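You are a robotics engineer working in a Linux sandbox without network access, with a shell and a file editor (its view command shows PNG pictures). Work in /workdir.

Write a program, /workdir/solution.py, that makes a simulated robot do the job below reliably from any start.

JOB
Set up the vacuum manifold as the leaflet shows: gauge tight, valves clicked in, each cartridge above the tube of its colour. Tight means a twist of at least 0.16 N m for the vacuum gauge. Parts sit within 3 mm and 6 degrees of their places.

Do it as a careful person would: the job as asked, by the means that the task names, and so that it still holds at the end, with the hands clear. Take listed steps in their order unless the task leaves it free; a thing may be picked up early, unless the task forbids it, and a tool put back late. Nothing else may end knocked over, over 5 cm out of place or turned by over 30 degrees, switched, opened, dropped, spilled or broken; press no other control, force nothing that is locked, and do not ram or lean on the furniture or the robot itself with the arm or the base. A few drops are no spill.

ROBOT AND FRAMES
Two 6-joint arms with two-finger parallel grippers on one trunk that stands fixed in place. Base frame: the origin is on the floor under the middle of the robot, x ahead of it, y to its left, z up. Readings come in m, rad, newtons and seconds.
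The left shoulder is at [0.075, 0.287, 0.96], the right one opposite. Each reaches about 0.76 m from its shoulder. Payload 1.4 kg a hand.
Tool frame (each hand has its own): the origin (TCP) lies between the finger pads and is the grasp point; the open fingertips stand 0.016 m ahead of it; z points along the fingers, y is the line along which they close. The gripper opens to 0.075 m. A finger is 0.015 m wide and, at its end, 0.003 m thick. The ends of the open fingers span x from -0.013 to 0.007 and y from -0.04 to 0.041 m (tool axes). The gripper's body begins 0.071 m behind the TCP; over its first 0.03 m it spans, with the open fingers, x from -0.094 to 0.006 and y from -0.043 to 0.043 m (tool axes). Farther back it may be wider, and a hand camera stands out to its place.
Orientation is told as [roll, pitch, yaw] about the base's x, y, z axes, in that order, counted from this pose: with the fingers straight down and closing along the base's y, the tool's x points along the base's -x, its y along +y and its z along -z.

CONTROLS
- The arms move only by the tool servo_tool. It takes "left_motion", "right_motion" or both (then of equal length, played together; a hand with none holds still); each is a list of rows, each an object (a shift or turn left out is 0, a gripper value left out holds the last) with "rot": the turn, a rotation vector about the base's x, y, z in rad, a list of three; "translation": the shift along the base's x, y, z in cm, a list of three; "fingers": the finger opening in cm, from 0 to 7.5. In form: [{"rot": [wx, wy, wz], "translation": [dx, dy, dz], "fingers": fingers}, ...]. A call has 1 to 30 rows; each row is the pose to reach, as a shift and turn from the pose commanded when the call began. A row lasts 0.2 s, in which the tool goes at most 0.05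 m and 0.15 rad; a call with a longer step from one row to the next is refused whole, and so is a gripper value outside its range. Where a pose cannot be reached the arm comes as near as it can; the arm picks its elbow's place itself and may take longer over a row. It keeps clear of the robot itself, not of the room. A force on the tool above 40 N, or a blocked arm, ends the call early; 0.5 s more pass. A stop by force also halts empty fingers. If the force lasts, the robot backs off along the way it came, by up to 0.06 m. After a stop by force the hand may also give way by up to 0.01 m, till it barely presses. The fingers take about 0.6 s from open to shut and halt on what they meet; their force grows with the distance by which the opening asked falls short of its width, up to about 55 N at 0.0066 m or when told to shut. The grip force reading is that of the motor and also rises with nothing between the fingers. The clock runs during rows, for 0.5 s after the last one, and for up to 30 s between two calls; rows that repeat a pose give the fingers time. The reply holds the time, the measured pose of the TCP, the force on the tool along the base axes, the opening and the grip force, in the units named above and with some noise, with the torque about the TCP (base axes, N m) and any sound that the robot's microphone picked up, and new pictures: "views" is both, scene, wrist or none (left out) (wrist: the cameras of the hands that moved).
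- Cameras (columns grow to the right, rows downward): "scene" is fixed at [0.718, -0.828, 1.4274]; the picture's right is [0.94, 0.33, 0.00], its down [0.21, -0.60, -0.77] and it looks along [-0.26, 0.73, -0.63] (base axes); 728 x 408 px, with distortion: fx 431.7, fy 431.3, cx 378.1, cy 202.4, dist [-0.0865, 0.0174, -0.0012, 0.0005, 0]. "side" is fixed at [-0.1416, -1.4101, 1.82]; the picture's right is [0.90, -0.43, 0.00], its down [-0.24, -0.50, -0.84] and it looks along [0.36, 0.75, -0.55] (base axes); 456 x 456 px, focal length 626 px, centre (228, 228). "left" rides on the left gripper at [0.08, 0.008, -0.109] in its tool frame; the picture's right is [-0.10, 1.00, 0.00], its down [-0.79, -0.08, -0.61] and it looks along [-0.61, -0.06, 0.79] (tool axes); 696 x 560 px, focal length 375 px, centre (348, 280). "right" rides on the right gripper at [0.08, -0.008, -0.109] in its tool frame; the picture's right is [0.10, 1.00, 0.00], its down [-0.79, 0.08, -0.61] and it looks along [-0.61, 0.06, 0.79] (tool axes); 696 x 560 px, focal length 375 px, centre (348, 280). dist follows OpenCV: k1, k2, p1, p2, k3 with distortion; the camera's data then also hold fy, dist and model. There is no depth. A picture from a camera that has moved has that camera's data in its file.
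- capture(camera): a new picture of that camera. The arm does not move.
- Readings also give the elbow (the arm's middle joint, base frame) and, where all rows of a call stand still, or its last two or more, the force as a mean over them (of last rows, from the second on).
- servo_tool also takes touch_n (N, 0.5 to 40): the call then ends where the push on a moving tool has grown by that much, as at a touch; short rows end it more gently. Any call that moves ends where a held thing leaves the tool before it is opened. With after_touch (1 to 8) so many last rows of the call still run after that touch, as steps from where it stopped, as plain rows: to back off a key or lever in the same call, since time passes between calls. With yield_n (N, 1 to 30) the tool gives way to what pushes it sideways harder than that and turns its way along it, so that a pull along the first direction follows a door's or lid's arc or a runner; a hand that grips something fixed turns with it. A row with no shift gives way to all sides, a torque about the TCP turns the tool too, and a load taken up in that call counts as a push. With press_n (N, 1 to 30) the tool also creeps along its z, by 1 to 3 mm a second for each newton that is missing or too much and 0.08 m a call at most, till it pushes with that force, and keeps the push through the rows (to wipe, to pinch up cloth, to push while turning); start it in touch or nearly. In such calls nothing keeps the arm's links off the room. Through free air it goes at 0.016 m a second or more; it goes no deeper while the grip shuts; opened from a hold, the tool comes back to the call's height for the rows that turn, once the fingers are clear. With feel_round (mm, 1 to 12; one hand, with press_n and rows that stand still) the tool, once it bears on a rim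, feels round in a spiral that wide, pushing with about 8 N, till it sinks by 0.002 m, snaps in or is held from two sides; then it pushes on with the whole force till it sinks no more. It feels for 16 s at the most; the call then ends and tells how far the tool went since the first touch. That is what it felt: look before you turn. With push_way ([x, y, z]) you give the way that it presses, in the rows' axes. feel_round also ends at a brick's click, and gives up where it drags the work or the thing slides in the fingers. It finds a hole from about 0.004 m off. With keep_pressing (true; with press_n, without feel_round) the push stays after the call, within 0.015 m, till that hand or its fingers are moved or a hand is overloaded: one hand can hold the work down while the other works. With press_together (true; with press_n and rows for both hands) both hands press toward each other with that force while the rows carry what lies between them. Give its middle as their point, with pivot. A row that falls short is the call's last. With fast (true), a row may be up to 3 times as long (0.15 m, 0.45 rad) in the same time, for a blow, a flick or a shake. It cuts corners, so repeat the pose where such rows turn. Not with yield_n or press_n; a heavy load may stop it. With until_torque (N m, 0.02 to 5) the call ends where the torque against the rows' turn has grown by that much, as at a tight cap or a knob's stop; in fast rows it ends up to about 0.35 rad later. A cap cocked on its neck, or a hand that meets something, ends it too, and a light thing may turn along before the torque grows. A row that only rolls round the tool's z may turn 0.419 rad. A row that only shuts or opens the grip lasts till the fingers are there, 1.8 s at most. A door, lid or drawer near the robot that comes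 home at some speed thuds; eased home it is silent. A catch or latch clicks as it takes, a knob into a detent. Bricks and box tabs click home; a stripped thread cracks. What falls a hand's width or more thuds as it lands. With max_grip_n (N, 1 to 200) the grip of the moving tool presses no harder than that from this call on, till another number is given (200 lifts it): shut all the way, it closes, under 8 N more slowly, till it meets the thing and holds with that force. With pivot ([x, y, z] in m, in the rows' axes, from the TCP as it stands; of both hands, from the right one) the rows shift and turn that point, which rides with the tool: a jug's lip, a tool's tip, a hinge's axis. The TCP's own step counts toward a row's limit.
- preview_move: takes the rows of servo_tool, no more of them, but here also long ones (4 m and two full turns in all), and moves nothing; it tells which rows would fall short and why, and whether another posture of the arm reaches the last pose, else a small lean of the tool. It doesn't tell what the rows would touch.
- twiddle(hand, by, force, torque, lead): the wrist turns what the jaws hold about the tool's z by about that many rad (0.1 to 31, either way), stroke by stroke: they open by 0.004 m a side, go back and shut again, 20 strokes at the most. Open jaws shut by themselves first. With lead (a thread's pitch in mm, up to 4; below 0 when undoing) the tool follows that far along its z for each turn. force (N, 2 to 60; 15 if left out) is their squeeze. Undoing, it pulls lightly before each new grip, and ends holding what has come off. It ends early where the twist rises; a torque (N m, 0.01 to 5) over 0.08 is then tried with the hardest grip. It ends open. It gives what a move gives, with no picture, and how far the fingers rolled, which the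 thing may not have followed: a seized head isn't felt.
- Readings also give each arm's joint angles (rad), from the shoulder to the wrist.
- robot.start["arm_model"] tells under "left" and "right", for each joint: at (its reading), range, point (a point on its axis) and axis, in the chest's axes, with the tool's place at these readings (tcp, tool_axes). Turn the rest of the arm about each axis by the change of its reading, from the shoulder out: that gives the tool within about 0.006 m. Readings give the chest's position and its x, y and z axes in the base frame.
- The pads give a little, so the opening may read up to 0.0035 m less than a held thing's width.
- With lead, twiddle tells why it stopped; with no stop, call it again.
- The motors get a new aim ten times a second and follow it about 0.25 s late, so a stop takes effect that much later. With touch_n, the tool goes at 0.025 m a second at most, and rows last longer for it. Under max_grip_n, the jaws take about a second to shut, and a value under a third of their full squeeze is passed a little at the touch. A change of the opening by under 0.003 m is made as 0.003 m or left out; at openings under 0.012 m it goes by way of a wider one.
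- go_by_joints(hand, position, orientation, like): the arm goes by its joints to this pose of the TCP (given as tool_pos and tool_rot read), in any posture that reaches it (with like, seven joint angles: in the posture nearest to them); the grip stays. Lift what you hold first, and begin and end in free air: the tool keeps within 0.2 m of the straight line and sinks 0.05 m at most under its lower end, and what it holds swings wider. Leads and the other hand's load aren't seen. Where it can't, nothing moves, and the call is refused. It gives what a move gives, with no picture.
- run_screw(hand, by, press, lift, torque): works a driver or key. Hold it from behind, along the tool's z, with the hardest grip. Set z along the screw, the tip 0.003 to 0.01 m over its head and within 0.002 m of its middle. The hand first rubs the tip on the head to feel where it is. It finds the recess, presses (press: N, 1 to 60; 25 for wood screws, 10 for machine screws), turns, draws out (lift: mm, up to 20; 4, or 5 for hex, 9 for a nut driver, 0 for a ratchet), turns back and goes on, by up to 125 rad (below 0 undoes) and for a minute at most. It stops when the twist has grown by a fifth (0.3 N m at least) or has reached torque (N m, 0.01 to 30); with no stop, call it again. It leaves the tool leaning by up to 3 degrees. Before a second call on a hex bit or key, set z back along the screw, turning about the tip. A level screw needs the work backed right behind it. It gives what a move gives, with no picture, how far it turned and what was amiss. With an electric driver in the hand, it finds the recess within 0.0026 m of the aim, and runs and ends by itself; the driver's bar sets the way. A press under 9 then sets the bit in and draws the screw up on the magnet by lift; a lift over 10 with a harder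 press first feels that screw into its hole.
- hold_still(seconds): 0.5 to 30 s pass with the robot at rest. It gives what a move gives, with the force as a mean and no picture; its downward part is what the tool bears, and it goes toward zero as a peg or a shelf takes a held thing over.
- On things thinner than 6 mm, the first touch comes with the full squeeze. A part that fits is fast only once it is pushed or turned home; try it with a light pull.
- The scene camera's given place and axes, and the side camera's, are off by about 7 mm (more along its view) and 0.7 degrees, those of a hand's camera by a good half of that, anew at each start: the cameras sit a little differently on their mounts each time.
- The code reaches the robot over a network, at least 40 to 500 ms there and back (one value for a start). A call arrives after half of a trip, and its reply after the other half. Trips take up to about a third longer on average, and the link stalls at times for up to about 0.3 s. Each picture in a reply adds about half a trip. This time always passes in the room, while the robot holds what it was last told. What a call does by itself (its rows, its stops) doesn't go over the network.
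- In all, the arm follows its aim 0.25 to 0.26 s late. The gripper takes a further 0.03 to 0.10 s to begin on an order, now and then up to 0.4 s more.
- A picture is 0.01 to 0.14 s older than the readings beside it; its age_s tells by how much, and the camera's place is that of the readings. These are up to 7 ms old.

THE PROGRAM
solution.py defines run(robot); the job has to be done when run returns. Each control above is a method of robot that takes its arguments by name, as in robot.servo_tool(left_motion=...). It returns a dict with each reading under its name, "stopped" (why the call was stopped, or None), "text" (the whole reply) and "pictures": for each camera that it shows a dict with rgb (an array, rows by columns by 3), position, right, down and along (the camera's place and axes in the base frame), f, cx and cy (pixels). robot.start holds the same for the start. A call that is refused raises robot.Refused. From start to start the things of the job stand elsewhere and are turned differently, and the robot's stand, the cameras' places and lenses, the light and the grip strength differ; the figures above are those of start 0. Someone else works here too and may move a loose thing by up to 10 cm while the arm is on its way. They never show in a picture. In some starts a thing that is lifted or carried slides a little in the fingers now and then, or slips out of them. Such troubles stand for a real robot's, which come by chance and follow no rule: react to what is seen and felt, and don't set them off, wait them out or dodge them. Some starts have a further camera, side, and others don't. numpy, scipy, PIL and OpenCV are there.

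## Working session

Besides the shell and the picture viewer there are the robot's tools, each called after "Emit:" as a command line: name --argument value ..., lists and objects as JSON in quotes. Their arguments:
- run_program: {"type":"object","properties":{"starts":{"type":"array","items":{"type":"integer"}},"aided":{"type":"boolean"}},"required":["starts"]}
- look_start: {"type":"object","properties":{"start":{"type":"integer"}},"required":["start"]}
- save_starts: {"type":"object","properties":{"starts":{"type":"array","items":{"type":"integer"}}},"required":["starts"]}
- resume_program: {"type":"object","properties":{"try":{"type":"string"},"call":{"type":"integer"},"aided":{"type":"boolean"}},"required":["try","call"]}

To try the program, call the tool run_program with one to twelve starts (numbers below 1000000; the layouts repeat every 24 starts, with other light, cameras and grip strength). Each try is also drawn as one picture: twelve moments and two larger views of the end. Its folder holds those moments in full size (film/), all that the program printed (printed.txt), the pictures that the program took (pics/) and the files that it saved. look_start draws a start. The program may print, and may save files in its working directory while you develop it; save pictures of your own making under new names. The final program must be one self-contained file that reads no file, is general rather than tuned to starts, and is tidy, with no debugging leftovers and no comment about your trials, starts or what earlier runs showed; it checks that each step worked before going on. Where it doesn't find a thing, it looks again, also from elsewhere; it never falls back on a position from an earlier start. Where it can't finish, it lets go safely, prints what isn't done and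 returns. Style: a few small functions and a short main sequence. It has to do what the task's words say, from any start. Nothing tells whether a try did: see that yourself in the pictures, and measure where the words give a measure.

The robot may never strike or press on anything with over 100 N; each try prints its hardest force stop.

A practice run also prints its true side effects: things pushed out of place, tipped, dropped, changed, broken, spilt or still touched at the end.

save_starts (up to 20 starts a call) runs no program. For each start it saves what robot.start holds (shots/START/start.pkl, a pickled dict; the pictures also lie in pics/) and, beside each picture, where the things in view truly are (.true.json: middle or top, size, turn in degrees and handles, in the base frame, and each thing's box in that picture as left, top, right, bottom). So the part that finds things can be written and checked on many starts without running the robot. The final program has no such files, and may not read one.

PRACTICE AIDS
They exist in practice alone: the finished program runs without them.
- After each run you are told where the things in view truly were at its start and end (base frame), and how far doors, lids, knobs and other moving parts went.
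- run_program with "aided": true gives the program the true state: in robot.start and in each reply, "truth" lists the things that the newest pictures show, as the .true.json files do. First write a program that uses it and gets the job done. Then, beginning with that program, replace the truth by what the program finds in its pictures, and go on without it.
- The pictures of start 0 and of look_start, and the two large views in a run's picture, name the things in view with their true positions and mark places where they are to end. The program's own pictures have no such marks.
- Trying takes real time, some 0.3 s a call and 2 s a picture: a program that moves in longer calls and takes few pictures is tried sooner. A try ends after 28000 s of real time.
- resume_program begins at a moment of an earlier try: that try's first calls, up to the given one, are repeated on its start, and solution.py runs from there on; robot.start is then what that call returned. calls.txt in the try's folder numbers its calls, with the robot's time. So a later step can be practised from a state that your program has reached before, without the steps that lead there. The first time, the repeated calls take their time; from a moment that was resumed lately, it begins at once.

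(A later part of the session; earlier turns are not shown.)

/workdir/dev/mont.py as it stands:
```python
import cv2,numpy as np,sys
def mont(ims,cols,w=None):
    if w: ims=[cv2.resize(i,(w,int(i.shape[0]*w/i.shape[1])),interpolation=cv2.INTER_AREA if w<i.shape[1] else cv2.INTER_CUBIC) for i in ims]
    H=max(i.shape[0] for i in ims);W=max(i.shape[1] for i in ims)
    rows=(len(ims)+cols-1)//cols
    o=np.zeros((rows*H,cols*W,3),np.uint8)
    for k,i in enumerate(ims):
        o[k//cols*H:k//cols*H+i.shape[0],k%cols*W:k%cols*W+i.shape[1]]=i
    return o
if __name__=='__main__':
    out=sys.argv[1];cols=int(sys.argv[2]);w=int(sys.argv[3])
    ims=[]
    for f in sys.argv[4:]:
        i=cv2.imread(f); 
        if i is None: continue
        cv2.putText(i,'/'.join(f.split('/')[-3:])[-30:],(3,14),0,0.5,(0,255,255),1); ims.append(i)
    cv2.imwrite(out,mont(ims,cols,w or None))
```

View /workdir/v/a.png

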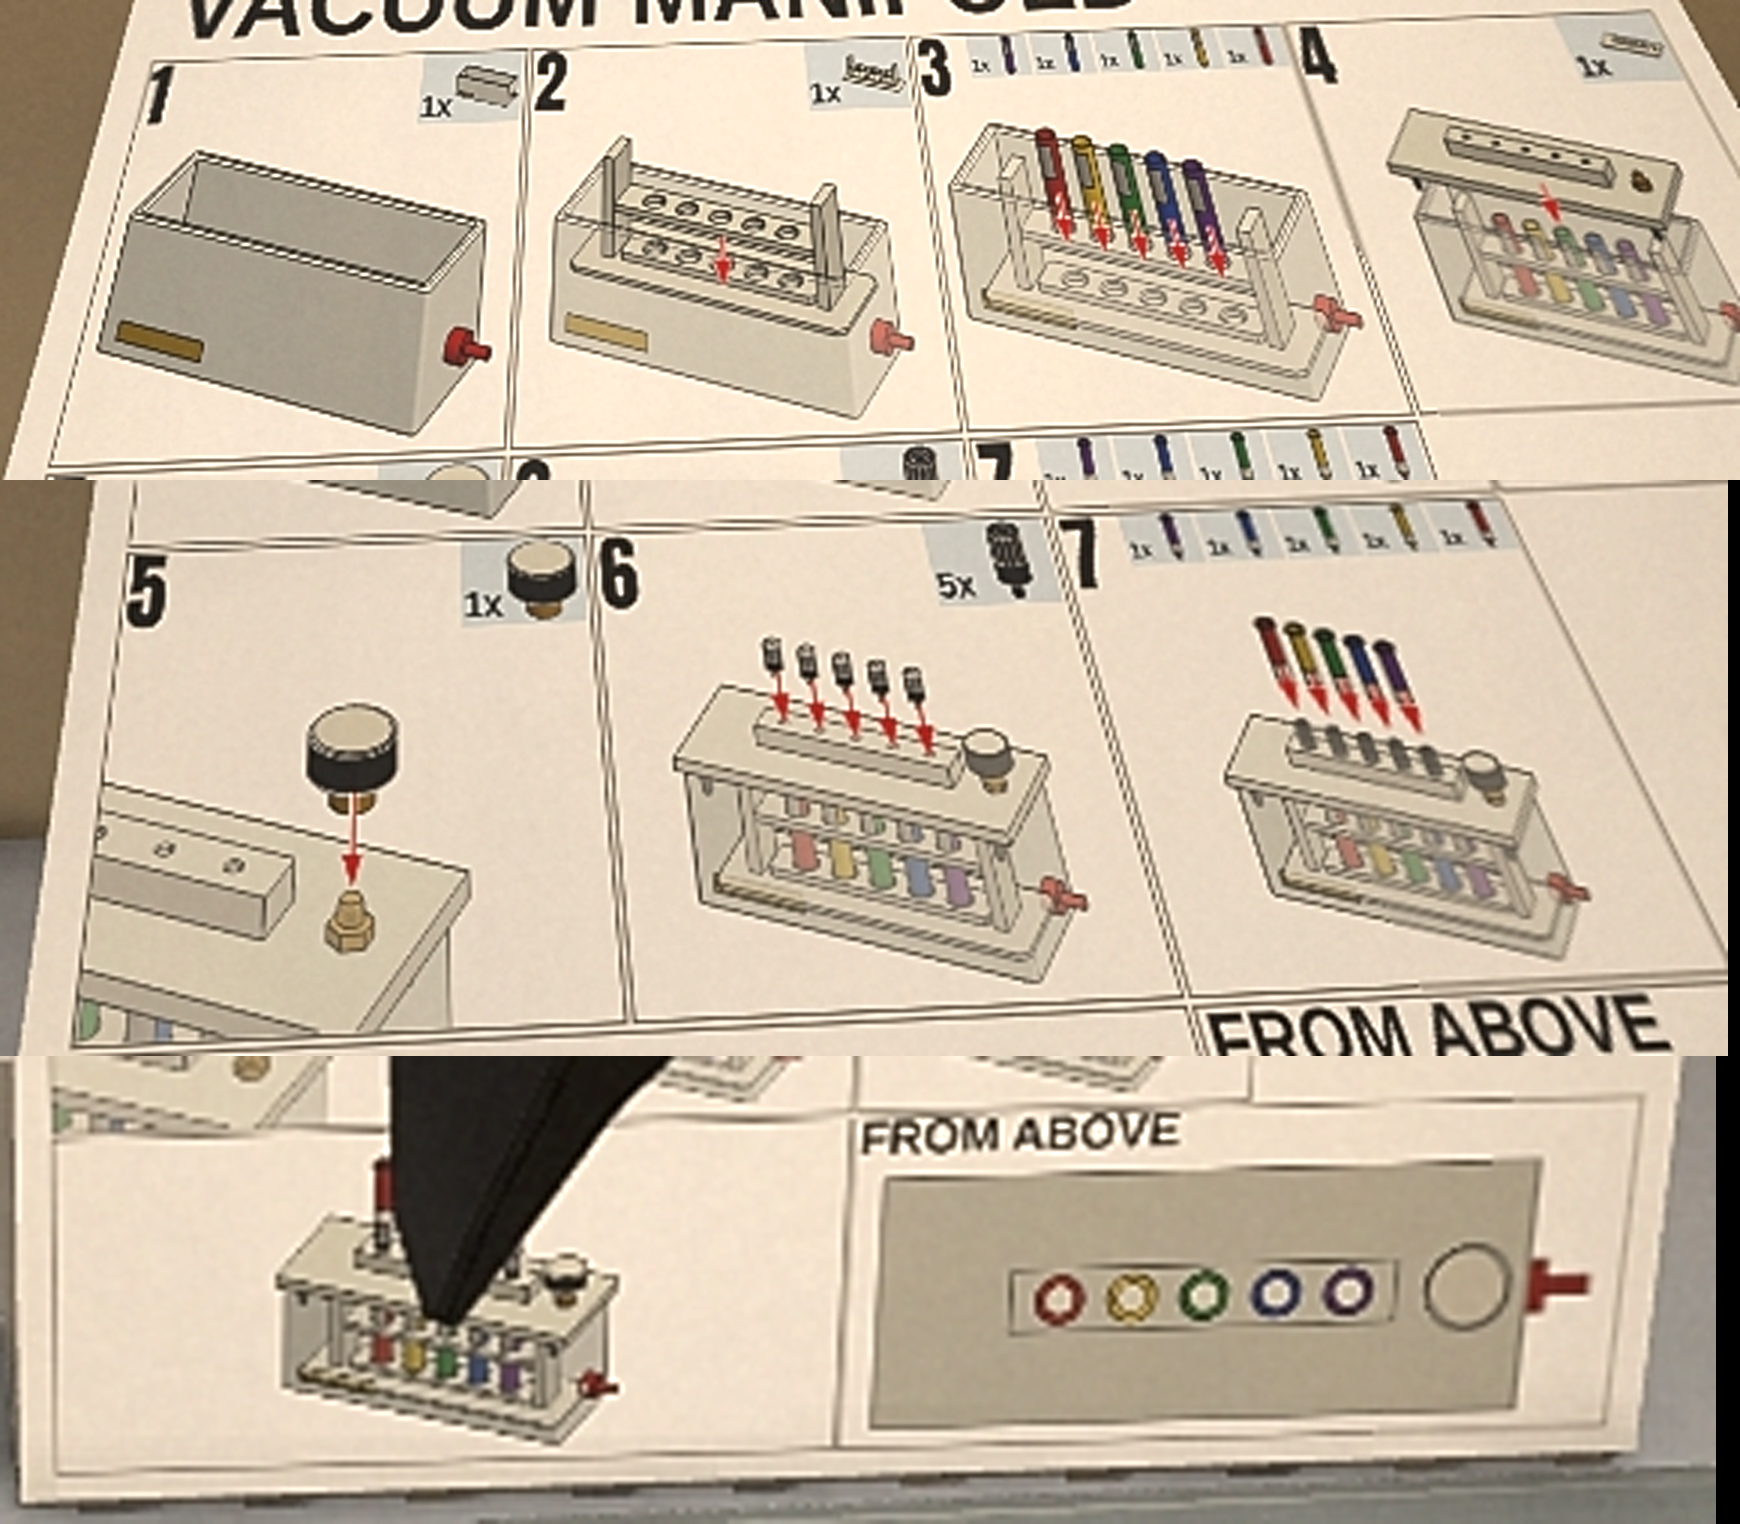

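```bash
cd /workdir; cat > dev/kin0.py <<'E'
import numpy as np,pickle,json,glob,re
from scipy.spatial.transform import Rotation as Rot
np.set_printoptions(precision=4,suppress=True,linewidth=150)
for s in (0,1,22):
  d=pickle.load(open(f'shots/{s}/start.pkl','rb'))
  for side in('left','right'):
    m=d['arm_model'][side]
    idx=[0,1,3,4,5,6]
    at=np.array(m['at'])[idx];P=np.array(m['point'])[idx];A=np.array(m['axis'])[idx];A/=np.linalg.norm(A,axis=1)[:,None]
    q=np.array([0,0,np.pi/2,np.pi/2,np.pi/2,0])
    T=np.eye(4);print(side)
    for i in range(6):
        print('  ',T[:3,:3]@P[i]+T[:3,3],T[:3,:3]@A[i])
        R=Rot.from_rotvec(A[i]*(q[i]-at[i])).as_matrix();M=np.eye(4);M[:3,:3]=R;M[:3,3]=P[i]-R@P[i];T=T@M
    print('  tcp',T[:3,:3]@m['tcp']+T[:3,3],(T[:3,:3]@np.array(m['tool_axes']).T).T.ravel())
for s in range(24):
    T={}
    for f in glob.glob(f'shots/{s}/pics/*.true.json'):
        for t in json.load(open(f))['things']:
            T[(t['name'],tuple(t['centre']))]=t
    print(s,[(t['name'][:4],t['centre'],t['tilt']) for t in T.values() if ('cart' in t['name'] and (t['centre'][2]!=0.748 or abs(t['tilt']-88)>1)) or ('valve' in t['name'] and (t['centre'][2]!=0.747 or t['tilt']!=90)) or (t['name'][:4] in('coll','mani','vacu') and t['tilt']!=0)], set(k for t in T.values() for k in t)-{'name','centre','size','yaw','tilt','foot_top_z','box'})
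E
python3 dev/kin0.py
```

```text
left
   [ 0.06    0.3    -0.0409] [ 0.  0. -1.]
   [0.08 0.3  0.  ] [0. 1. 0.]
   [0.08  0.3   0.264] [0. 1. 0.]
   [0.325 0.3   0.324] [0. 1. 0.]
   [0.3645 0.3    0.25  ] [ 1.     -0.     -0.0001]
   [0.325  0.3    0.2147] [0.0001 0.     1.    ]
  tcp [0.281  0.2999 0.0837] [-1.     -0.      0.0001 -0.      1.     -0.     -0.0001 -0.     -1.    ]
right
   [ 0.06   -0.3    -0.0409] [0. 0. 1.]
   [ 0.0799 -0.3     0.    ] [-0.  1.  0.]
   [ 0.08  -0.3    0.264] [-0.  1.  0.]
   [ 0.325  -0.2999  0.324 ] [-0.  1.  0.]
   [ 0.3645 -0.3     0.25  ] [-1.     -0.     -0.0001]
   [ 0.325  -0.3     0.2147] [ 0.  0. -1.]
  tcp [ 0.2811 -0.3     0.0837] [-1.     -0.0001 -0.     -0.0001  1.     -0.0001  0.      0.     -1.    ]
left
   [ 0.06    0.3    -0.0409] [ 0.  0. -1.]
   [0.08   0.2999 0.    ] [0. 1. 0.]
   [0.08   0.2999 0.264 ] [ 0.  1. -0.]
   [0.3251 0.2999 0.3239] [0. 1. 0.]
   [0.3645 0.2999 0.25  ] [ 1.     -0.     -0.0001]
   [0.3251 0.3    0.2146] [ 0.     -0.0001  1.    ]
  tcp [0.2811 0.3001 0.0836] [-1.      0.0001  0.      0.0001  1.      0.0001 -0.      0.0001 -1.    ]
right
   [ 0.06   -0.3    -0.0409] [0. 0. 1.]
   [ 0.08 -0.3   0.  ] [-0.  1.  0.]
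   [ 0.08  -0.3    0.264] [-0.  1. -0.]
   [ 0.325 -0.3    0.324] [-0.  1. -0.]
   [ 0.3645 -0.2999  0.2499] [-1.     -0.0001  0.0001]
   [ 0.325  -0.2999  0.2147] [-0.0002 -0.0001 -1.    ]
  tcp [ 0.281  -0.3     0.0836] [-1.     -0.0001  0.0001 -0.      1.     -0.0001 -0.0002 -0.0001 -1.    ]
left
   [ 0.06    0.3    -0.0409] [ 0.  0. -1.]
   [0.08 0.3  0.  ] [0.0001 1.     0.    ]
   [0.08  0.3   0.264] [0.0001 1.     0.    ]
   [0.325  0.2999 0.324 ] [0.0001 1.     0.    ]
   [0.3645 0.2999 0.25  ] [ 1.     -0.0001 -0.    ]
   [0.325  0.3    0.2147] [-0.     -0.0001  1.    ]
  tcp [0.281  0.3    0.0837] [-1.      0.0001 -0.0001  0.0001  1.     -0.      0.      0.0001 -1.    ]
right
   [ 0.06   -0.3    -0.0409] [0. 0. 1.]
   [ 0.08   -0.2999 -0.    ] [0.0001 1.     0.    ]
   [ 0.08  -0.3    0.264] [0.0001 1.     0.    ]
   [ 0.3251 -0.3     0.324 ] [ 0.0001  1.     -0.    ]
   [ 0.3645 -0.3001  0.2501] [-1.      0.      0.0001]
   [ 0.325  -0.3001  0.2147] [-0. -0. -1.]
  tcp [ 0.281  -0.3     0.0837] [-1.      0.0001  0.0001  0.0001  1.      0.     -0.     -0.     -1.    ]
0 [] set()
1 [] set()
2 [] set()
3 [] set()
4 [] set()
5 [] set()
6 [('sorb', [0.304, 0.06, 0.747], 90)] set()
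7 [('sorb', [0.44, -0.221, 0.756], 67)] set()
8 [] set()
9 [] set()
10 [] set()
11 [('sorb', [0.596, -0.368, 0.757], 102), ('flow', [0.36, -0.371, 0.747], 92)] set()
12 [] set()
13 [] set()
14 [('sorb', [0.452, -0.404, 0.786], 0)] set()
15 [] set()
16 [] set()
17 [] set()
18 [] set()
19 [('sorb', [0.622, -0.221, 0.754], 73)] set()
20 [] set()
21 [] set()
22 [('sorb', [0.596, -0.44, 0.756], 100)] set()
23 [] set()
```

```bash
cd /workdir; cat > dev/k.py <<'E'
import numpy as np, cv2, pickle, time, os, sys
from scipy.spatial.transform import Rotation as Rot
np.set_printoptions(precision=4,suppress=True,linewidth=170)
R0=np.diag([-1.,1,-1])
def rmat(rpy): return Rot.from_euler('xyz',rpy).as_matrix()@R0
def rpy(R): return Rot.from_matrix(R@R0).as_euler('xyz')
def rv(w): return cv2.Rodrigues(np.asarray(w,float))[0]
def vr(R): return Rot.from_matrix(R).as_rotvec()
def pose(R=np.eye(3),p=(0,0,0)):
    T=np.eye(4);T[:3,:3]=R;T[:3,3]=p;return T
def rx(a): return rv([a,0,0])
def ry(a): return rv([0,a,0])
def rz(a): return rv([0,0,a])
inv=np.linalg.inv
SIGN={'left':1,'right':-1}
LO=np.array([-2.58309,-1.53589,0.03491,-1.53589,0.03491,-2.05949]);HI=np.array([3.01942,2.05949,3.05433,1.53589,3.10669,2.05949])
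def chain(side,q):
    s=SIGN[side];h=np.pi/2
    L=[pose(rz(-s*q[0]),(0.06,s*0.3,0.96)),pose(ry(q[1]),(0.02,0,0)),pose(ry(q[2]-h),(0,0,0.264)),pose(ry(q[3]-h),(0.245,0,0.06)),
       pose(rx(s*(q[4]-h)),(0,0,-0.074)),pose(rz(s*q[5])),pose(R0,(-0.044,0,-0.1663))]
    out=[];T=np.eye(4)
    for l in L:T=T@l;out.append(T)
    return out
def fk(side,q): return chain(side,q)[-1]
def axes(side,q):
    s=SIGN[side];C=chain(side,q)
    loc=[(0,0,-s),(0,1,0),(0,1,0),(0,1,0),(s,0,0),(0,0,s)]
    return np.array([C[i][:3,:3]@loc[i] for i in range(6)]),np.array([C[i][:3,3] for i in range(6)]),C[-1]
def jac(side,q):
    A,P,T=axes(side,q)
    return np.vstack([np.cross(A,T[:3,3]-P).T,A.T])
def ik(side,T):
    s=SIGN[side];h=np.pi/2
    w=T[:3,3]-0.044*T[:3,0]-0.1663*T[:3,2]-(0.06,s*0.3,0.96)
    az=np.arctan2(w[1],w[0]);M=rz(-az)@T[:3,:3]@R0
    g=-np.arcsin(np.clip(M[1,2],-1,1));th=np.arctan2(M[0,2],M[2,2]);ro=np.arctan2(M[1,0],M[1,1])
    r=np.hypot(w[0],w[1])-0.02+0.074*np.sin(th);z=w[2]+0.074*np.cos(th)
    a,b=0.264,np.hypot(0.245,0.06);d=np.hypot(r,z)
    c=(d*d-a*a-b*b)/(2*a*b)
    if abs(c)>1:return None
    e=np.arccos(c);q2=np.arctan2(r,z)-np.arctan2(b*np.sin(e),a+b*np.cos(e))
    q3=e+np.arctan2(0.06,0.245)
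    return np.array([-s*az,q2,q3,th-q2-q3+np.pi,h+s*g,s*ro])
def margin(q):
    if q is None:return -1
    return min((q-LO).min(),(HI-q).min(),q[2]-0.24)
N=[0]
def keep(tag,d):
    N[0]+=1;pickle.dump(d,open(f'rec_{N[0]:03d}_{tag}.pkl','wb'))
def Q(r,side): return np.array(r[side+'_joint angles'])[[0,1,3,4,5,6]]
def TP(r,side): return pose(rmat(r[side+'_tool_rot']),r[side+'_tool_pos'])
class Arm:
    def __init__(s,robot,side):
        s.robot=robot;s.side=side;s.r=robot.start;s.T=TP(s.r,side)
    def rows(s,Ts,fingers=None,**kw):
        for k in range(0,len(Ts),30):
            rows=[{'translation':((T[:3,3]-s.T[:3,3])*100).tolist(),'rot':vr(T[:3,:3]@s.T[:3,:3].T).tolist()} for T in Ts[k:k+30]]
            if fingers is not None:
                for r in rows:r['fingers']=fingers*100
            s.r=s.robot.servo_tool(**{s.side+'_motion':rows},**kw);s.T=Ts[k:k+30][-1]
            if s.r['stopped']:print('STOP',s.r['stopped']);break
        return s.r
    def line(s,T,step=0.03,rstep=0.12,**kw):
        d=T[:3,3]-s.T[:3,3];w=vr(T[:3,:3]@s.T[:3,:3].T)
        n=int(max(1,np.ceil(np.linalg.norm(d)/step),np.ceil(np.linalg.norm(w)/rstep)))
        return s.rows([pose(rv(w*(i+1)/n)@s.T[:3,:3],s.T[:3,3]+d*(i+1)/n) for i in range(n)],**kw)
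    def joint(s,T,**kw):
        q0=ik(s.side,s.T);q1=ik(s.side,T)
        assert margin(q1)>0,(T,q1)
        n=1
        while True:
            Ts=[fk(s.side,q0+(q1-q0)*i/n) for i in range(n+1)]
            if all(np.linalg.norm(a[:3,3]-b[:3,3])<0.04 and np.linalg.norm(vr(a[:3,:3]@b[:3,:3].T))<0.14 for a,b in zip(Ts,Ts[1:])):break
            n+=1
        return s.rows(Ts[1:],**kw)
    def show(s,tag=''):
        M=TP(s.r,s.side);sd=s.side
        print(tag,sd,'t',s.r['t'],'cmd',s.T[:3,3],'err',((M[:3,3]-s.T[:3,3])*1000).round(1),'dq',((Q(s.r,sd)-ik(sd,s.T))*1000).round(0),'F',s.r[sd+'_ft_force'],s.r[sd+'_wrist_torque'],'gap',s.r[sd+'_finger_gap'],s.r[sd+'_grasp_force'],s.r['stopped'] or '')
    def snap(s,tag):
        r=s.robot.capture(camera=s.side)
        d={k:v for k,v in s.r.items() if k not in('text','pictures')};d.update(pic=r['pictures'][s.side],side=s.side,cmd=s.T,truth=r.get('truth'))
        keep(tag,d);return r
def look_pose(side,target,dist,az,tilt,roll=0):
    # tool z tilted by tilt toward azimuth az; target sits 14 deg off tool z in the picture
    R=rz(az)@ry(-tilt)@rz(roll)@R0
    d=R@np.array([-np.sin(0.26),0,np.cos(0.26)])
    cam=np.array(target)-dist*d
    return pose(R,cam-R@np.array([0.08,SIGN[side]*0.008,-0.109]))
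E
python3 - <<'E'
import sys;sys.path.insert(0,'dev')
from k import *
for s in (0,1,22):
  d=pickle.load(open(f'shots/{s}/start.pkl','rb'))
  for side in('left','right'):
    q=Q(d,side);T=fk(side,q);M=TP(d,side)
    print((T[:3,3]-M[:3,3])*1000,vr(T[:3,:3]@M[:3,:3].T),ik(side,T)-q)
    p=d['pictures'][side];C=pose(np.array([p['right'],p['down'],p['along']]).T,p['position']);print((inv(M)@C)[:3].ravel())
rng=np.random.default_rng(0)
for side in SIGN:
  for i in range(5):
    q=rng.uniform([-1,0,0.5,-1.5,0.2,-2],[1,1,2,1.5,3,2]);print(np.abs(ik(side,fk(side,q))-q).max(),end=' ')
print(fk('left',[0.702, 0.387, 1.096, 1.269, 1.874, 0.641]),rmat([-0.005, -0.489, 0.0]))
E
```

```text
[-0.076   0.0982  0.1005] [-0.      0.0014  0.001 ] [ 0. -0.  0. -0.  0. -0.]
[-0.097  -0.7881 -0.6076  0.0796  0.9953 -0.0771 -0.059   0.0075 -0.0002 -0.6106  0.792  -0.1088]
[ 0.5436 -0.1012 -0.1545] [-0.0006 -0.0005 -0.    ] [ 0. -0. -0.  0.  0.  0.]
[ 0.0971 -0.7876 -0.6084  0.0802  0.9953  0.0768  0.0595 -0.0084 -0.0001 -0.6113  0.7913 -0.1091]
[ 0.3151 -0.1214  0.3813] [-0.0016 -0.0012  0.    ] [ 0. -0.  0. -0.  0. -0.]
[-0.0983 -0.788  -0.6079  0.0791  0.9951 -0.0776 -0.0604  0.0079  0.0004 -0.6109  0.7917 -0.1083]
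[-0.2118 -0.0197 -0.1248] [ 0.0006 -0.0015 -0.0001] [ 0.  0.  0. -0.  0.  0.]
[ 0.0987 -0.787  -0.6091  0.0823  0.9952  0.0778  0.0608 -0.0084 -0.0005 -0.6121  0.7909 -0.108 ]
[0.0521 0.169  0.4339] [ 0.0011 -0.002   0.001 ] [ 0.  0. -0.  0.  0.  0.]
[-0.0972 -0.7876 -0.6085  0.08    0.9953 -0.077  -0.0593  0.0071 -0.0002 -0.6113  0.7914 -0.1082]
[-0.1318  0.1564 -0.4327] [0.0007 0.0018 0.0009] [ 0. -0.  0.  0.  0.  0.]
[ 0.0972 -0.7883 -0.6076  0.0803  0.9953  0.077   0.0593 -0.0078 -0.     -0.6104  0.792  -0.1093]
6.283185307179586 6.661338147750939e-16 1.5543122344752192e-15 6.28318530717959 7.771561172376096e-16 2.220446049250313e-15 4.440892098500626e-16 3.3306690738754696e-16 8.881784197001252e-16 2.220446049250313e-16 [[-0.8829  0.0022  0.4696  0.3944]
 [-0.0008  1.     -0.0061  0.0493]
 [-0.4696 -0.0057 -0.8829  1.0498]
 [ 0.      0.      0.      1.    ]] [[-0.8828  0.0023  0.4697]
 [ 0.      1.     -0.005 ]
 [-0.4697 -0.0044 -0.8828]]
```

```bash
cd /workdir; cat > dev/expA.py <<'E'
from k import *
def lowest(T):
    pts=np.array([[0,.04,.016],[0,-.04,.016],[-.094,.09,-.071],[-.094,-.09,-.071],[0.01,.09,-.071],[0.01,-.09,-.071],[.11,.03,-.09],[.11,-.03,-.09]])
    return pts@T[:3,:3].T+T[:3,3]
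def plan(side,targets,n,rng):
    out=[]
    base=np.array([0.06,SIGN[side]*0.3])
    for t,zmin,d0 in targets:
        k=0
        while k<n:
            az0=np.arctan2(*(np.array(t[:2])-base)[::-1])
            T=look_pose(side,t,rng.uniform(d0,d0+0.1),az0+rng.uniform(-1,1),rng.uniform(-0.3,1.0),rng.uniform(-1.5,1.5))
            q=ik(side,T);P=lowest(T)
            if margin(q)>0.05 and P[:,2].min()>zmin and P[:,0].max()<0.68 and P[:,0].min()>0.2:
                out.append((q,T));k+=1
    return out
def run(robot):
    rng=np.random.default_rng(1)
    L=Arm(robot,'left');R=Arm(robot,'right')
    t0=time.time()
    for A,tg in((L,[((0.39,-0.043,0.78),0.885,0.22),((0.52,0.0,0.8),0.885,0.22),((0.453,0.272,0.77),0.86,0.18),((0.6,0.2,0.76),0.885,0.25)]),
                (R,[((0.39,-0.043,0.78),0.885,0.22),((0.52,-0.05,0.8),0.885,0.22),((0.5,-0.3,0.77),0.86,0.2),((0.37,-0.3,0.75),0.86,0.2)])):
        home=fk(A.side,[-0.3,0.0,1.57,1.3,1.57,0]) if A is L else fk(A.side,[0.0,0.0,1.57,1.3,1.57,0])
        for q,T in plan(A.side,tg,9,rng):
            q0=ik(A.side,A.T)
            Ts=[fk(A.side,q0+(q-q0)*i/10) for i in range(11)]
            if min(lowest(x)[:,2].min() for x in Ts)<0.87:
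                U=A.T.copy();
                qm=(q0+q)/2;qm[1]-=0.3
                A.joint(fk(A.side,qm))
            A.joint(T);A.rows([T]*2);A.show();A.snap('a')
        A.joint(home)
        print('real',time.time()-t0)
E
cat > solution.py <<'E'
import sys;sys.path.insert(0,'/workdir/dev')
from expA import run
E
cd dev; python3 -c "
from expA import *
print(len(plan('left',[((0.39,-0.043,0.78),0.885,0.22),((0.52,0.0,0.8),0.885,0.22),((0.453,0.272,0.77),0.86,0.18),((0.6,0.2,0.76),0.885,0.25)],9,np.random.default_rng(1))))"
```

```text
36
```

Emit:
run_program --starts '[0]' --aided true

```text
start 0: the program ran to its end; ended at 277 s after 231 calls; force stops 0; side effects: none; picture: runs/005_start0/film.png
truly, at the start (base frame, m): collection rack middle [0.39, -0.043, 0.786], turned -83.0 degrees; manifold cover middle [0.453, 0.272, 0.765], turned 175.0 degrees; collection tube middle [0.496, -0.339, 0.783], turned -90.0 degrees; sorbent cartridge middle [0.452, -0.46, 0.748], turned -20.0 degrees; collection tube middle [0.497, -0.219, 0.783], turned -90.0 degrees; sorbent cartridge middle [0.615, -0.321, 0.748], turned 68.0 degrees; collection tube middle [0.495, -0.379, 0.783], turned -90.0 degrees; sorbent cartridge middle [0.339, -0.234, 0.748], turned 109.0 degrees; collection tube middle [0.496, -0.259, 0.783], turned -90.0 degrees; sorbent cartridge middle [0.589, -0.218, 0.748], turned 165.0 degrees; collection tube middle [0.496, -0.299, 0.783], turned -90.0 degrees; sorbent cartridge middle [0.373, -0.335, 0.748], turned -28.0 degrees; vacuum gauge middle [0.675, 0.284, 0.755], turned 133.0 degrees; flow valve middle [0.609, -0.42, 0.747], turned 141.0 degrees; flow valve middle [0.37, -0.288, 0.747], turned -24.0 degrees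; flow valve middle [0.515, -0.185, 0.747], turned -1.0 degrees
truly, at the end (base frame, m): collection rack middle [0.39, -0.043, 0.786], turned -83.0 degrees; manifold cover middle [0.453, 0.272, 0.765], turned 175.0 degrees; collection tube middle [0.496, -0.339, 0.783], turned -90.0 degrees; sorbent cartridge middle [0.452, -0.46, 0.748], turned -20.0 degrees; collection tube middle [0.497, -0.219, 0.783], turned -90.0 degrees; sorbent cartridge middle [0.615, -0.321, 0.748], turned 68.0 degrees; collection tube middle [0.495, -0.379, 0.783], turned -90.0 degrees; sorbent cartridge middle [0.339, -0.234, 0.748], turned 109.0 degrees; collection tube middle [0.496, -0.259, 0.783], turned -90.0 degrees; sorbent cartridge middle [0.589, -0.218, 0.748], turned 165.0 degrees; collection tube middle [0.496, -0.299, 0.783], turned -90.0 degrees; sorbent cartridge middle [0.373, -0.335, 0.748], turned -28.0 degrees; vacuum gauge middle [0.675, 0.284, 0.755], turned 133.0 degrees; flow valve middle [0.609, -0.42, 0.747], turned 141.0 degrees; flow valve middle [0.37, -0.288, 0.747], turned -24.0 degrees; flow valve middle [0.515, -0.185, 0.747], turned -1.0 degrees
1 -0.3] dq [ 3. -5. 10. -3.  7. -3.] F [-0.5, 0.3, -0.6] [-0.01, 0.01, 0.0] gap 0.075 0.0 
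 right t 208.1 cmd [ 0.4981 -0.2937  0.8932] err [ 1.4 -2.2  2.7] dq [-7. -7. -0. -3. -4.  2.] F [0.5, 0.8, -0.5] [0.03, 0.0, -0.01] gap 0.075 0.1 
 right t 210.7 cmd [ 0.4397 -0.3689  0.9261] err [ 2.2 -2.7 -0.2] dq [ -3.   8. -10.  -0.   3.   7.] F [1.5, -0.1, 1.0] [-0.01, 0.03, 0.02] gap 0.075 0.1 
 right t 213.5 cmd [ 0.4734 -0.3053  0.8974] err [1.1 0.3 1. ] dq [-0.  1. -6.  2. -3.  3.] F [-0.6, 0.3, -0.2] [0.02, -0.01, 0.03] gap 0.075 0.0 
 right t 219.8 cmd [ 0.4099 -0.2814  0.8977] err [ 0.2  0.9 -0.3] dq [-0.  7. -7.  7. -6. -5.] F [0.8, -0.3, 0.1] [0.0, 0.01, 0.02] gap 0.075 0.1 
 right t 225.7 cmd [ 0.452  -0.2607  0.9351] err [-0.5 -0.5  0.3] dq [-3. -5.  6. -6. -3.  2.] F [-1.6, 0.1, 0.2] [0.01, 0.01, -0.02] gap 0.075 0.0 
 right t 230.9 cmd [ 0.4655 -0.2651  0.8976] err [-0.2  1.7 -1.5] dq [  0.   9. -10.   8.  -6. -10.] F [0.8, 0.8, 0.1] [0.01, 0.04, 0.0] gap 0.075 0.0 
 right t 236.3 cmd [ 0.5127 -0.2857  0.8859] err [-0.7  0.1  3.3] dq [ 2. -8.  1.  5.  4.  4.] F [-1.0, -0.4, -0.3] [-0.02, -0.03, 0.01] gap 0.075 0.1 
 right t 240.6 cmd [ 0.3353 -0.2734  0.9029] err [ 0.7 -1.8  1.1] dq [-10.   4.  -9.   9.  -7. -14.] F [1.1, -0.3, 0.9] [0.0, -0.04, 0.02] gap 0.075 0.1 
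 right t 243.3 cmd [ 0.3551 -0.2726  0.9043] err [-0.2 -2.1  0.7] dq [-5. -3.  0.  3.  3.  2.] F [-0.1, -0.1, -0.4] [-0.01, 0.0, 0.0] gap 0.075 0.1 
 right t 246.2 cmd [ 0.3838 -0.297   0.9168] err [-0.2 -0.7 -0.2] dq [ 2. -2.  3. -2.  5. -8.] F [-0.6, -0.2, 0.0] [-0.04, -0.02, 0.02] gap 0.075 0.0 
 right t 249.7 cmd [ 0.3844 -0.2916  0.8845] err [2.  0.6 2.2] dq [ 0. -1. -9.  4. -2.  8.] F [-0.5, -1.1, 0.9] [0.0, -0.01, 0.0] gap 0.075 0.1 
 right t 255.0 cmd [ 0.3918 -0.3243  0.8903] err [0.7 0.2 1.2] dq [ 2. -5.  1. -2.  4. -1.] F [0.9, 0.2, -0.3] [0.0, 0.01, 0.0] gap 0.075 0.0 
 right t 258.7 cmd [ 0.3452 -0.2754  0.8942] err [ 1.7 -0.7  1.4] dq [-6. -3. -1. -3. -5. -4.] F [0.3, -1.2, 0.8] [0.03, 0.02, 0.03] gap 0.075 0.1 
 right t 266.0 cmd [ 0.3137 -0.3402  0.9022] err [-0.4 -0.1  1.3] dq [ 2. -4. -2.  2.  4. 13.] F [0.0, -0.2, 0.0] [0.01, 0.04, -0.04] gap 0.075 0.1 
 right t 270.3 cmd [ 0.3746 -0.2997  0.9012] err [-1.3 -0.9  0.1] dq [-5. -8. 10. -5. -3. -9.] F [-1.2, 0.1, 0.1] [0.0, 0.02, -0.01] gap 0.075 0.1 
 right t 274.0 cmd [ 0.367  -0.2879  0.9064] err [ 0.9 -0.7 -1.3] dq [-4.  8. -5. -2. -3.  4.] F [1.2, -0.3, 0.1] [0.0, -0.01, -0.01] gap 0.075 0.2 
real 306.8756494522095
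```

```bash
cd /workdir; cat > dev/vw.py <<'E'
import pickle,glob,sys,cv2,numpy as np
sys.path.insert(0,'/workdir/dev')
from mont import mont
def load(run,n):
    return pickle.load(open(glob.glob(f'/workdir/runs/{run}*/rec_{n:03d}_*.pkl')[0],'rb'))
if __name__=='__main__':
    run=sys.argv[1];cols=int(sys.argv[2]);sc=float(sys.argv[3]);h=int(sys.argv[4]);ims=[]
    for n in map(int,sys.argv[5:]):
        d=load(run,n);i=d['pic']['rgb'][:h,:,::-1].copy()
        i=cv2.resize(i,None,fx=sc,fy=sc,interpolation=cv2.INTER_CUBIC if sc>1 else cv2.INTER_AREA)
        cv2.putText(i,str(n),(3,18),0,0.7,(0,255,255),2);ims.append(i)
    cv2.imwrite('/workdir/v/a.png',mont(ims,cols))
E
python3 dev/vw.py 005 4 0.7 300 $(seq 1 36)
```

```text
(no output)
```

View /workdir/v/a.png

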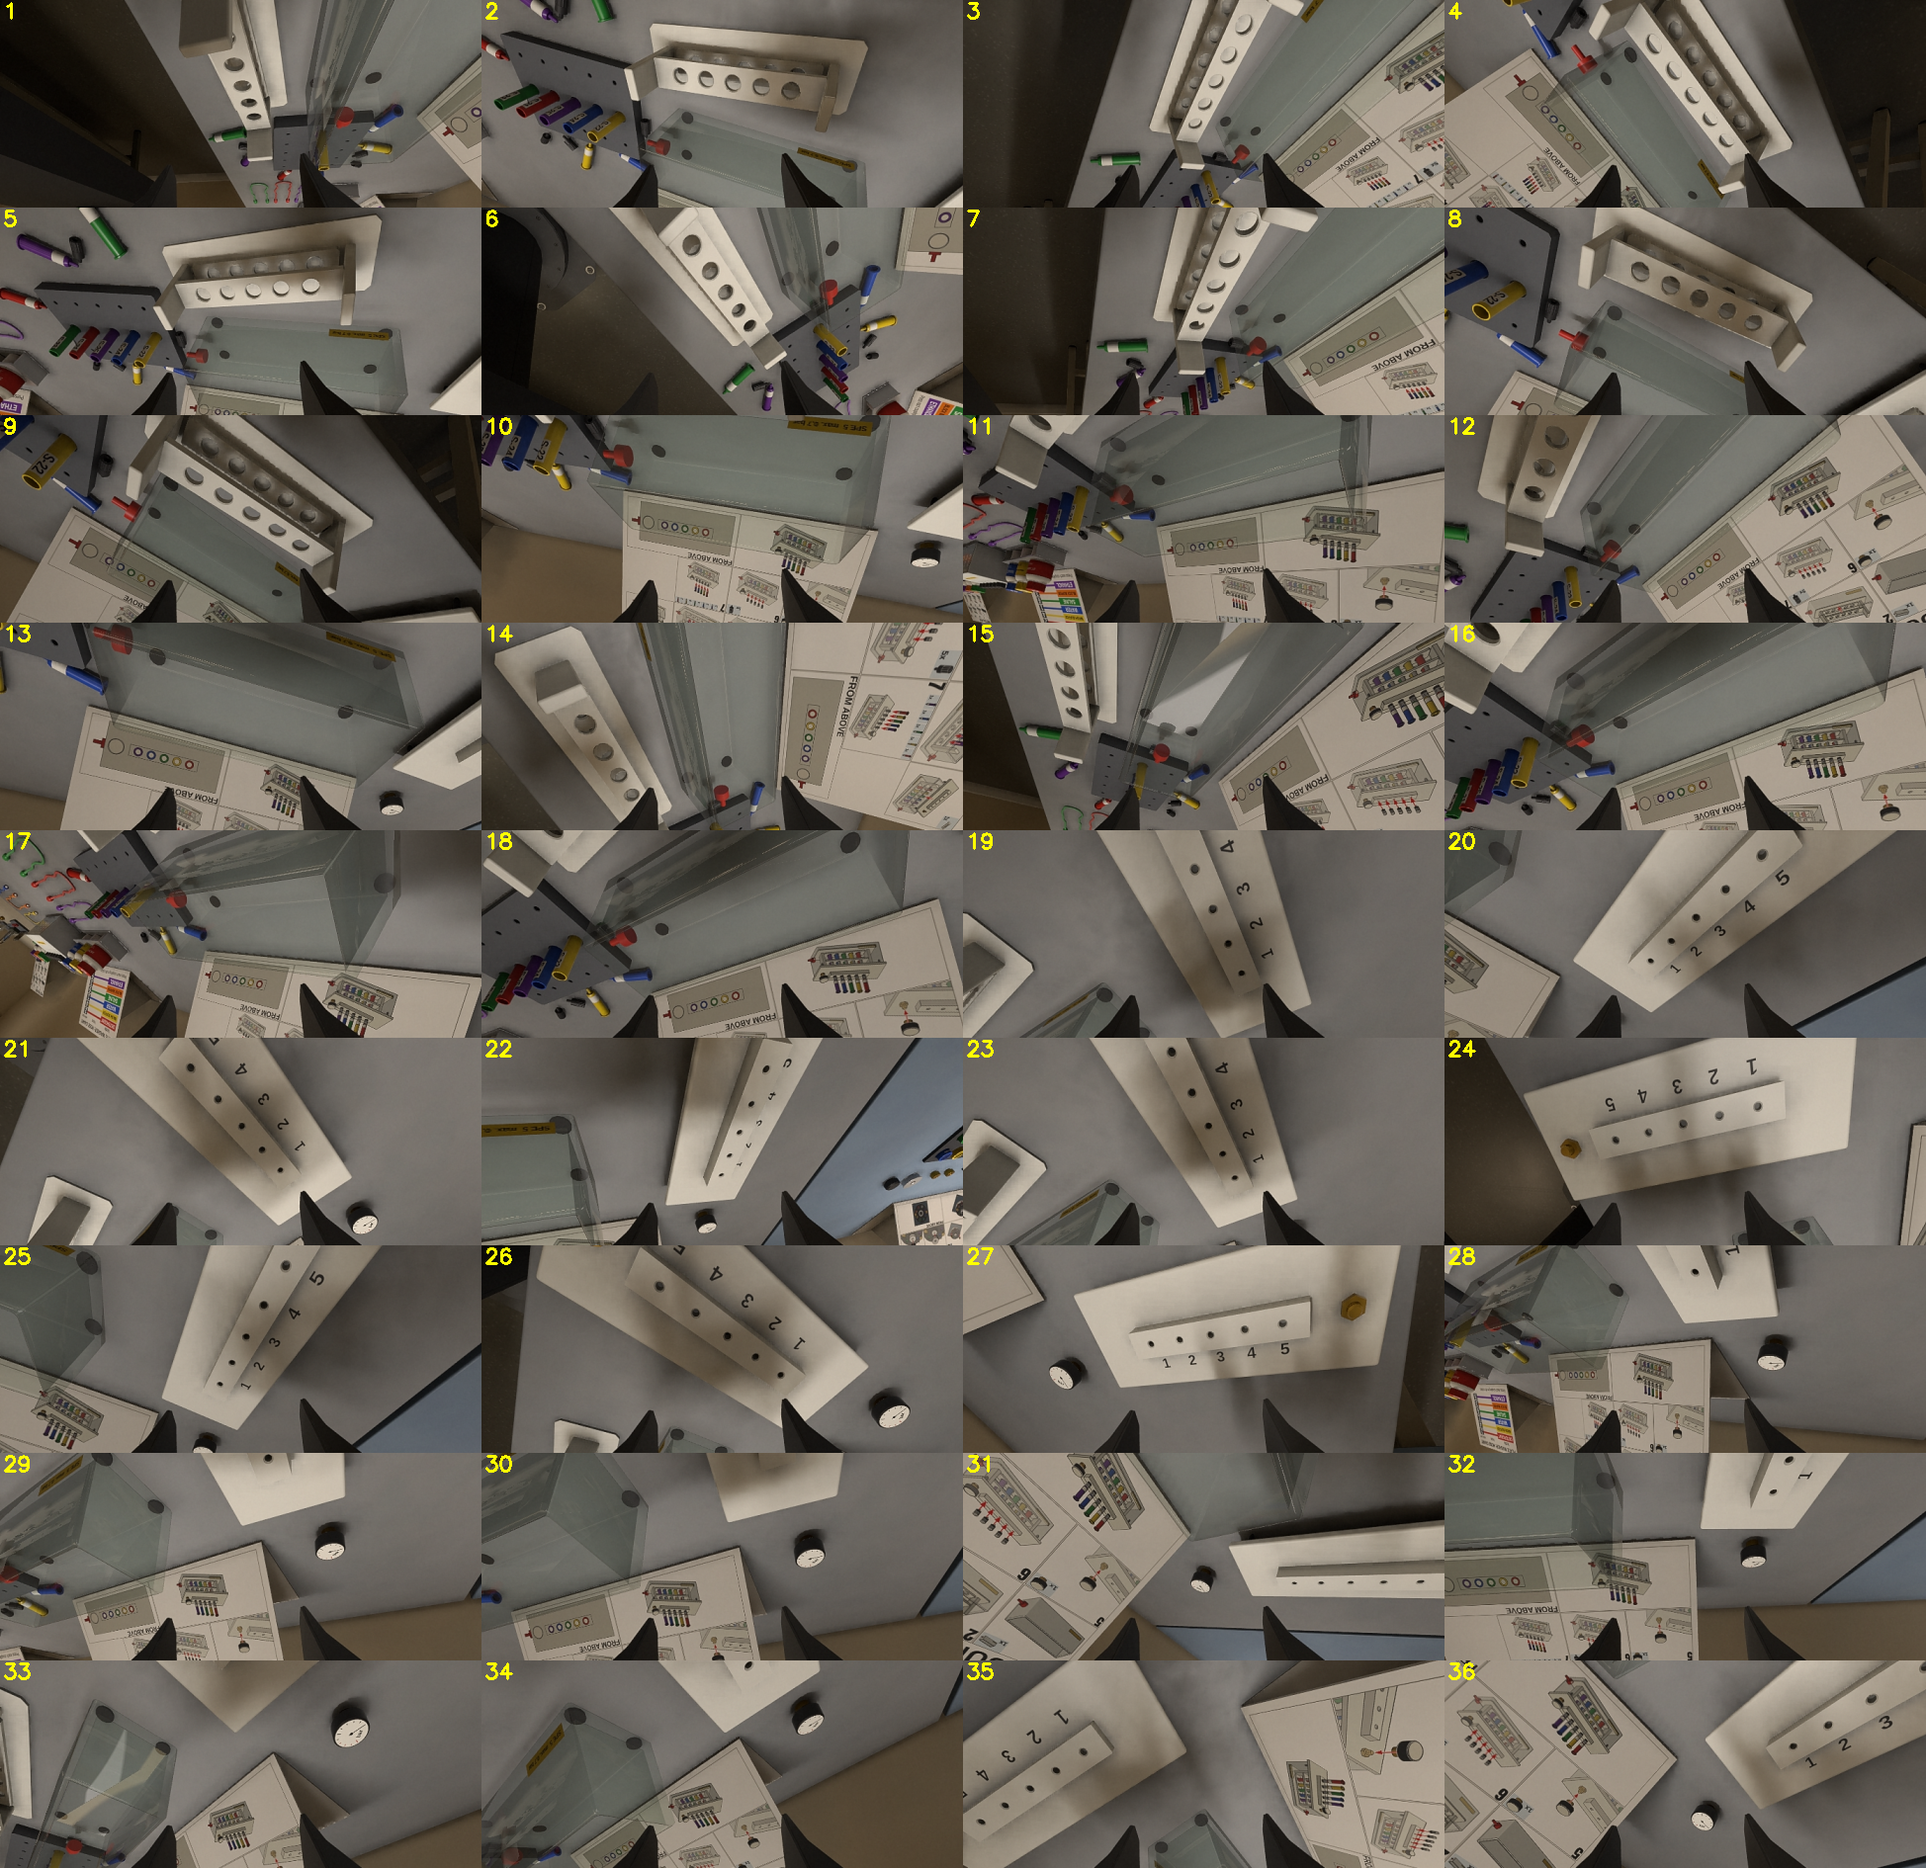

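```bash
cd /workdir; python3 dev/vw.py 005 4 0.7 300 $(seq 37 72)
```

```text
(no output)
```

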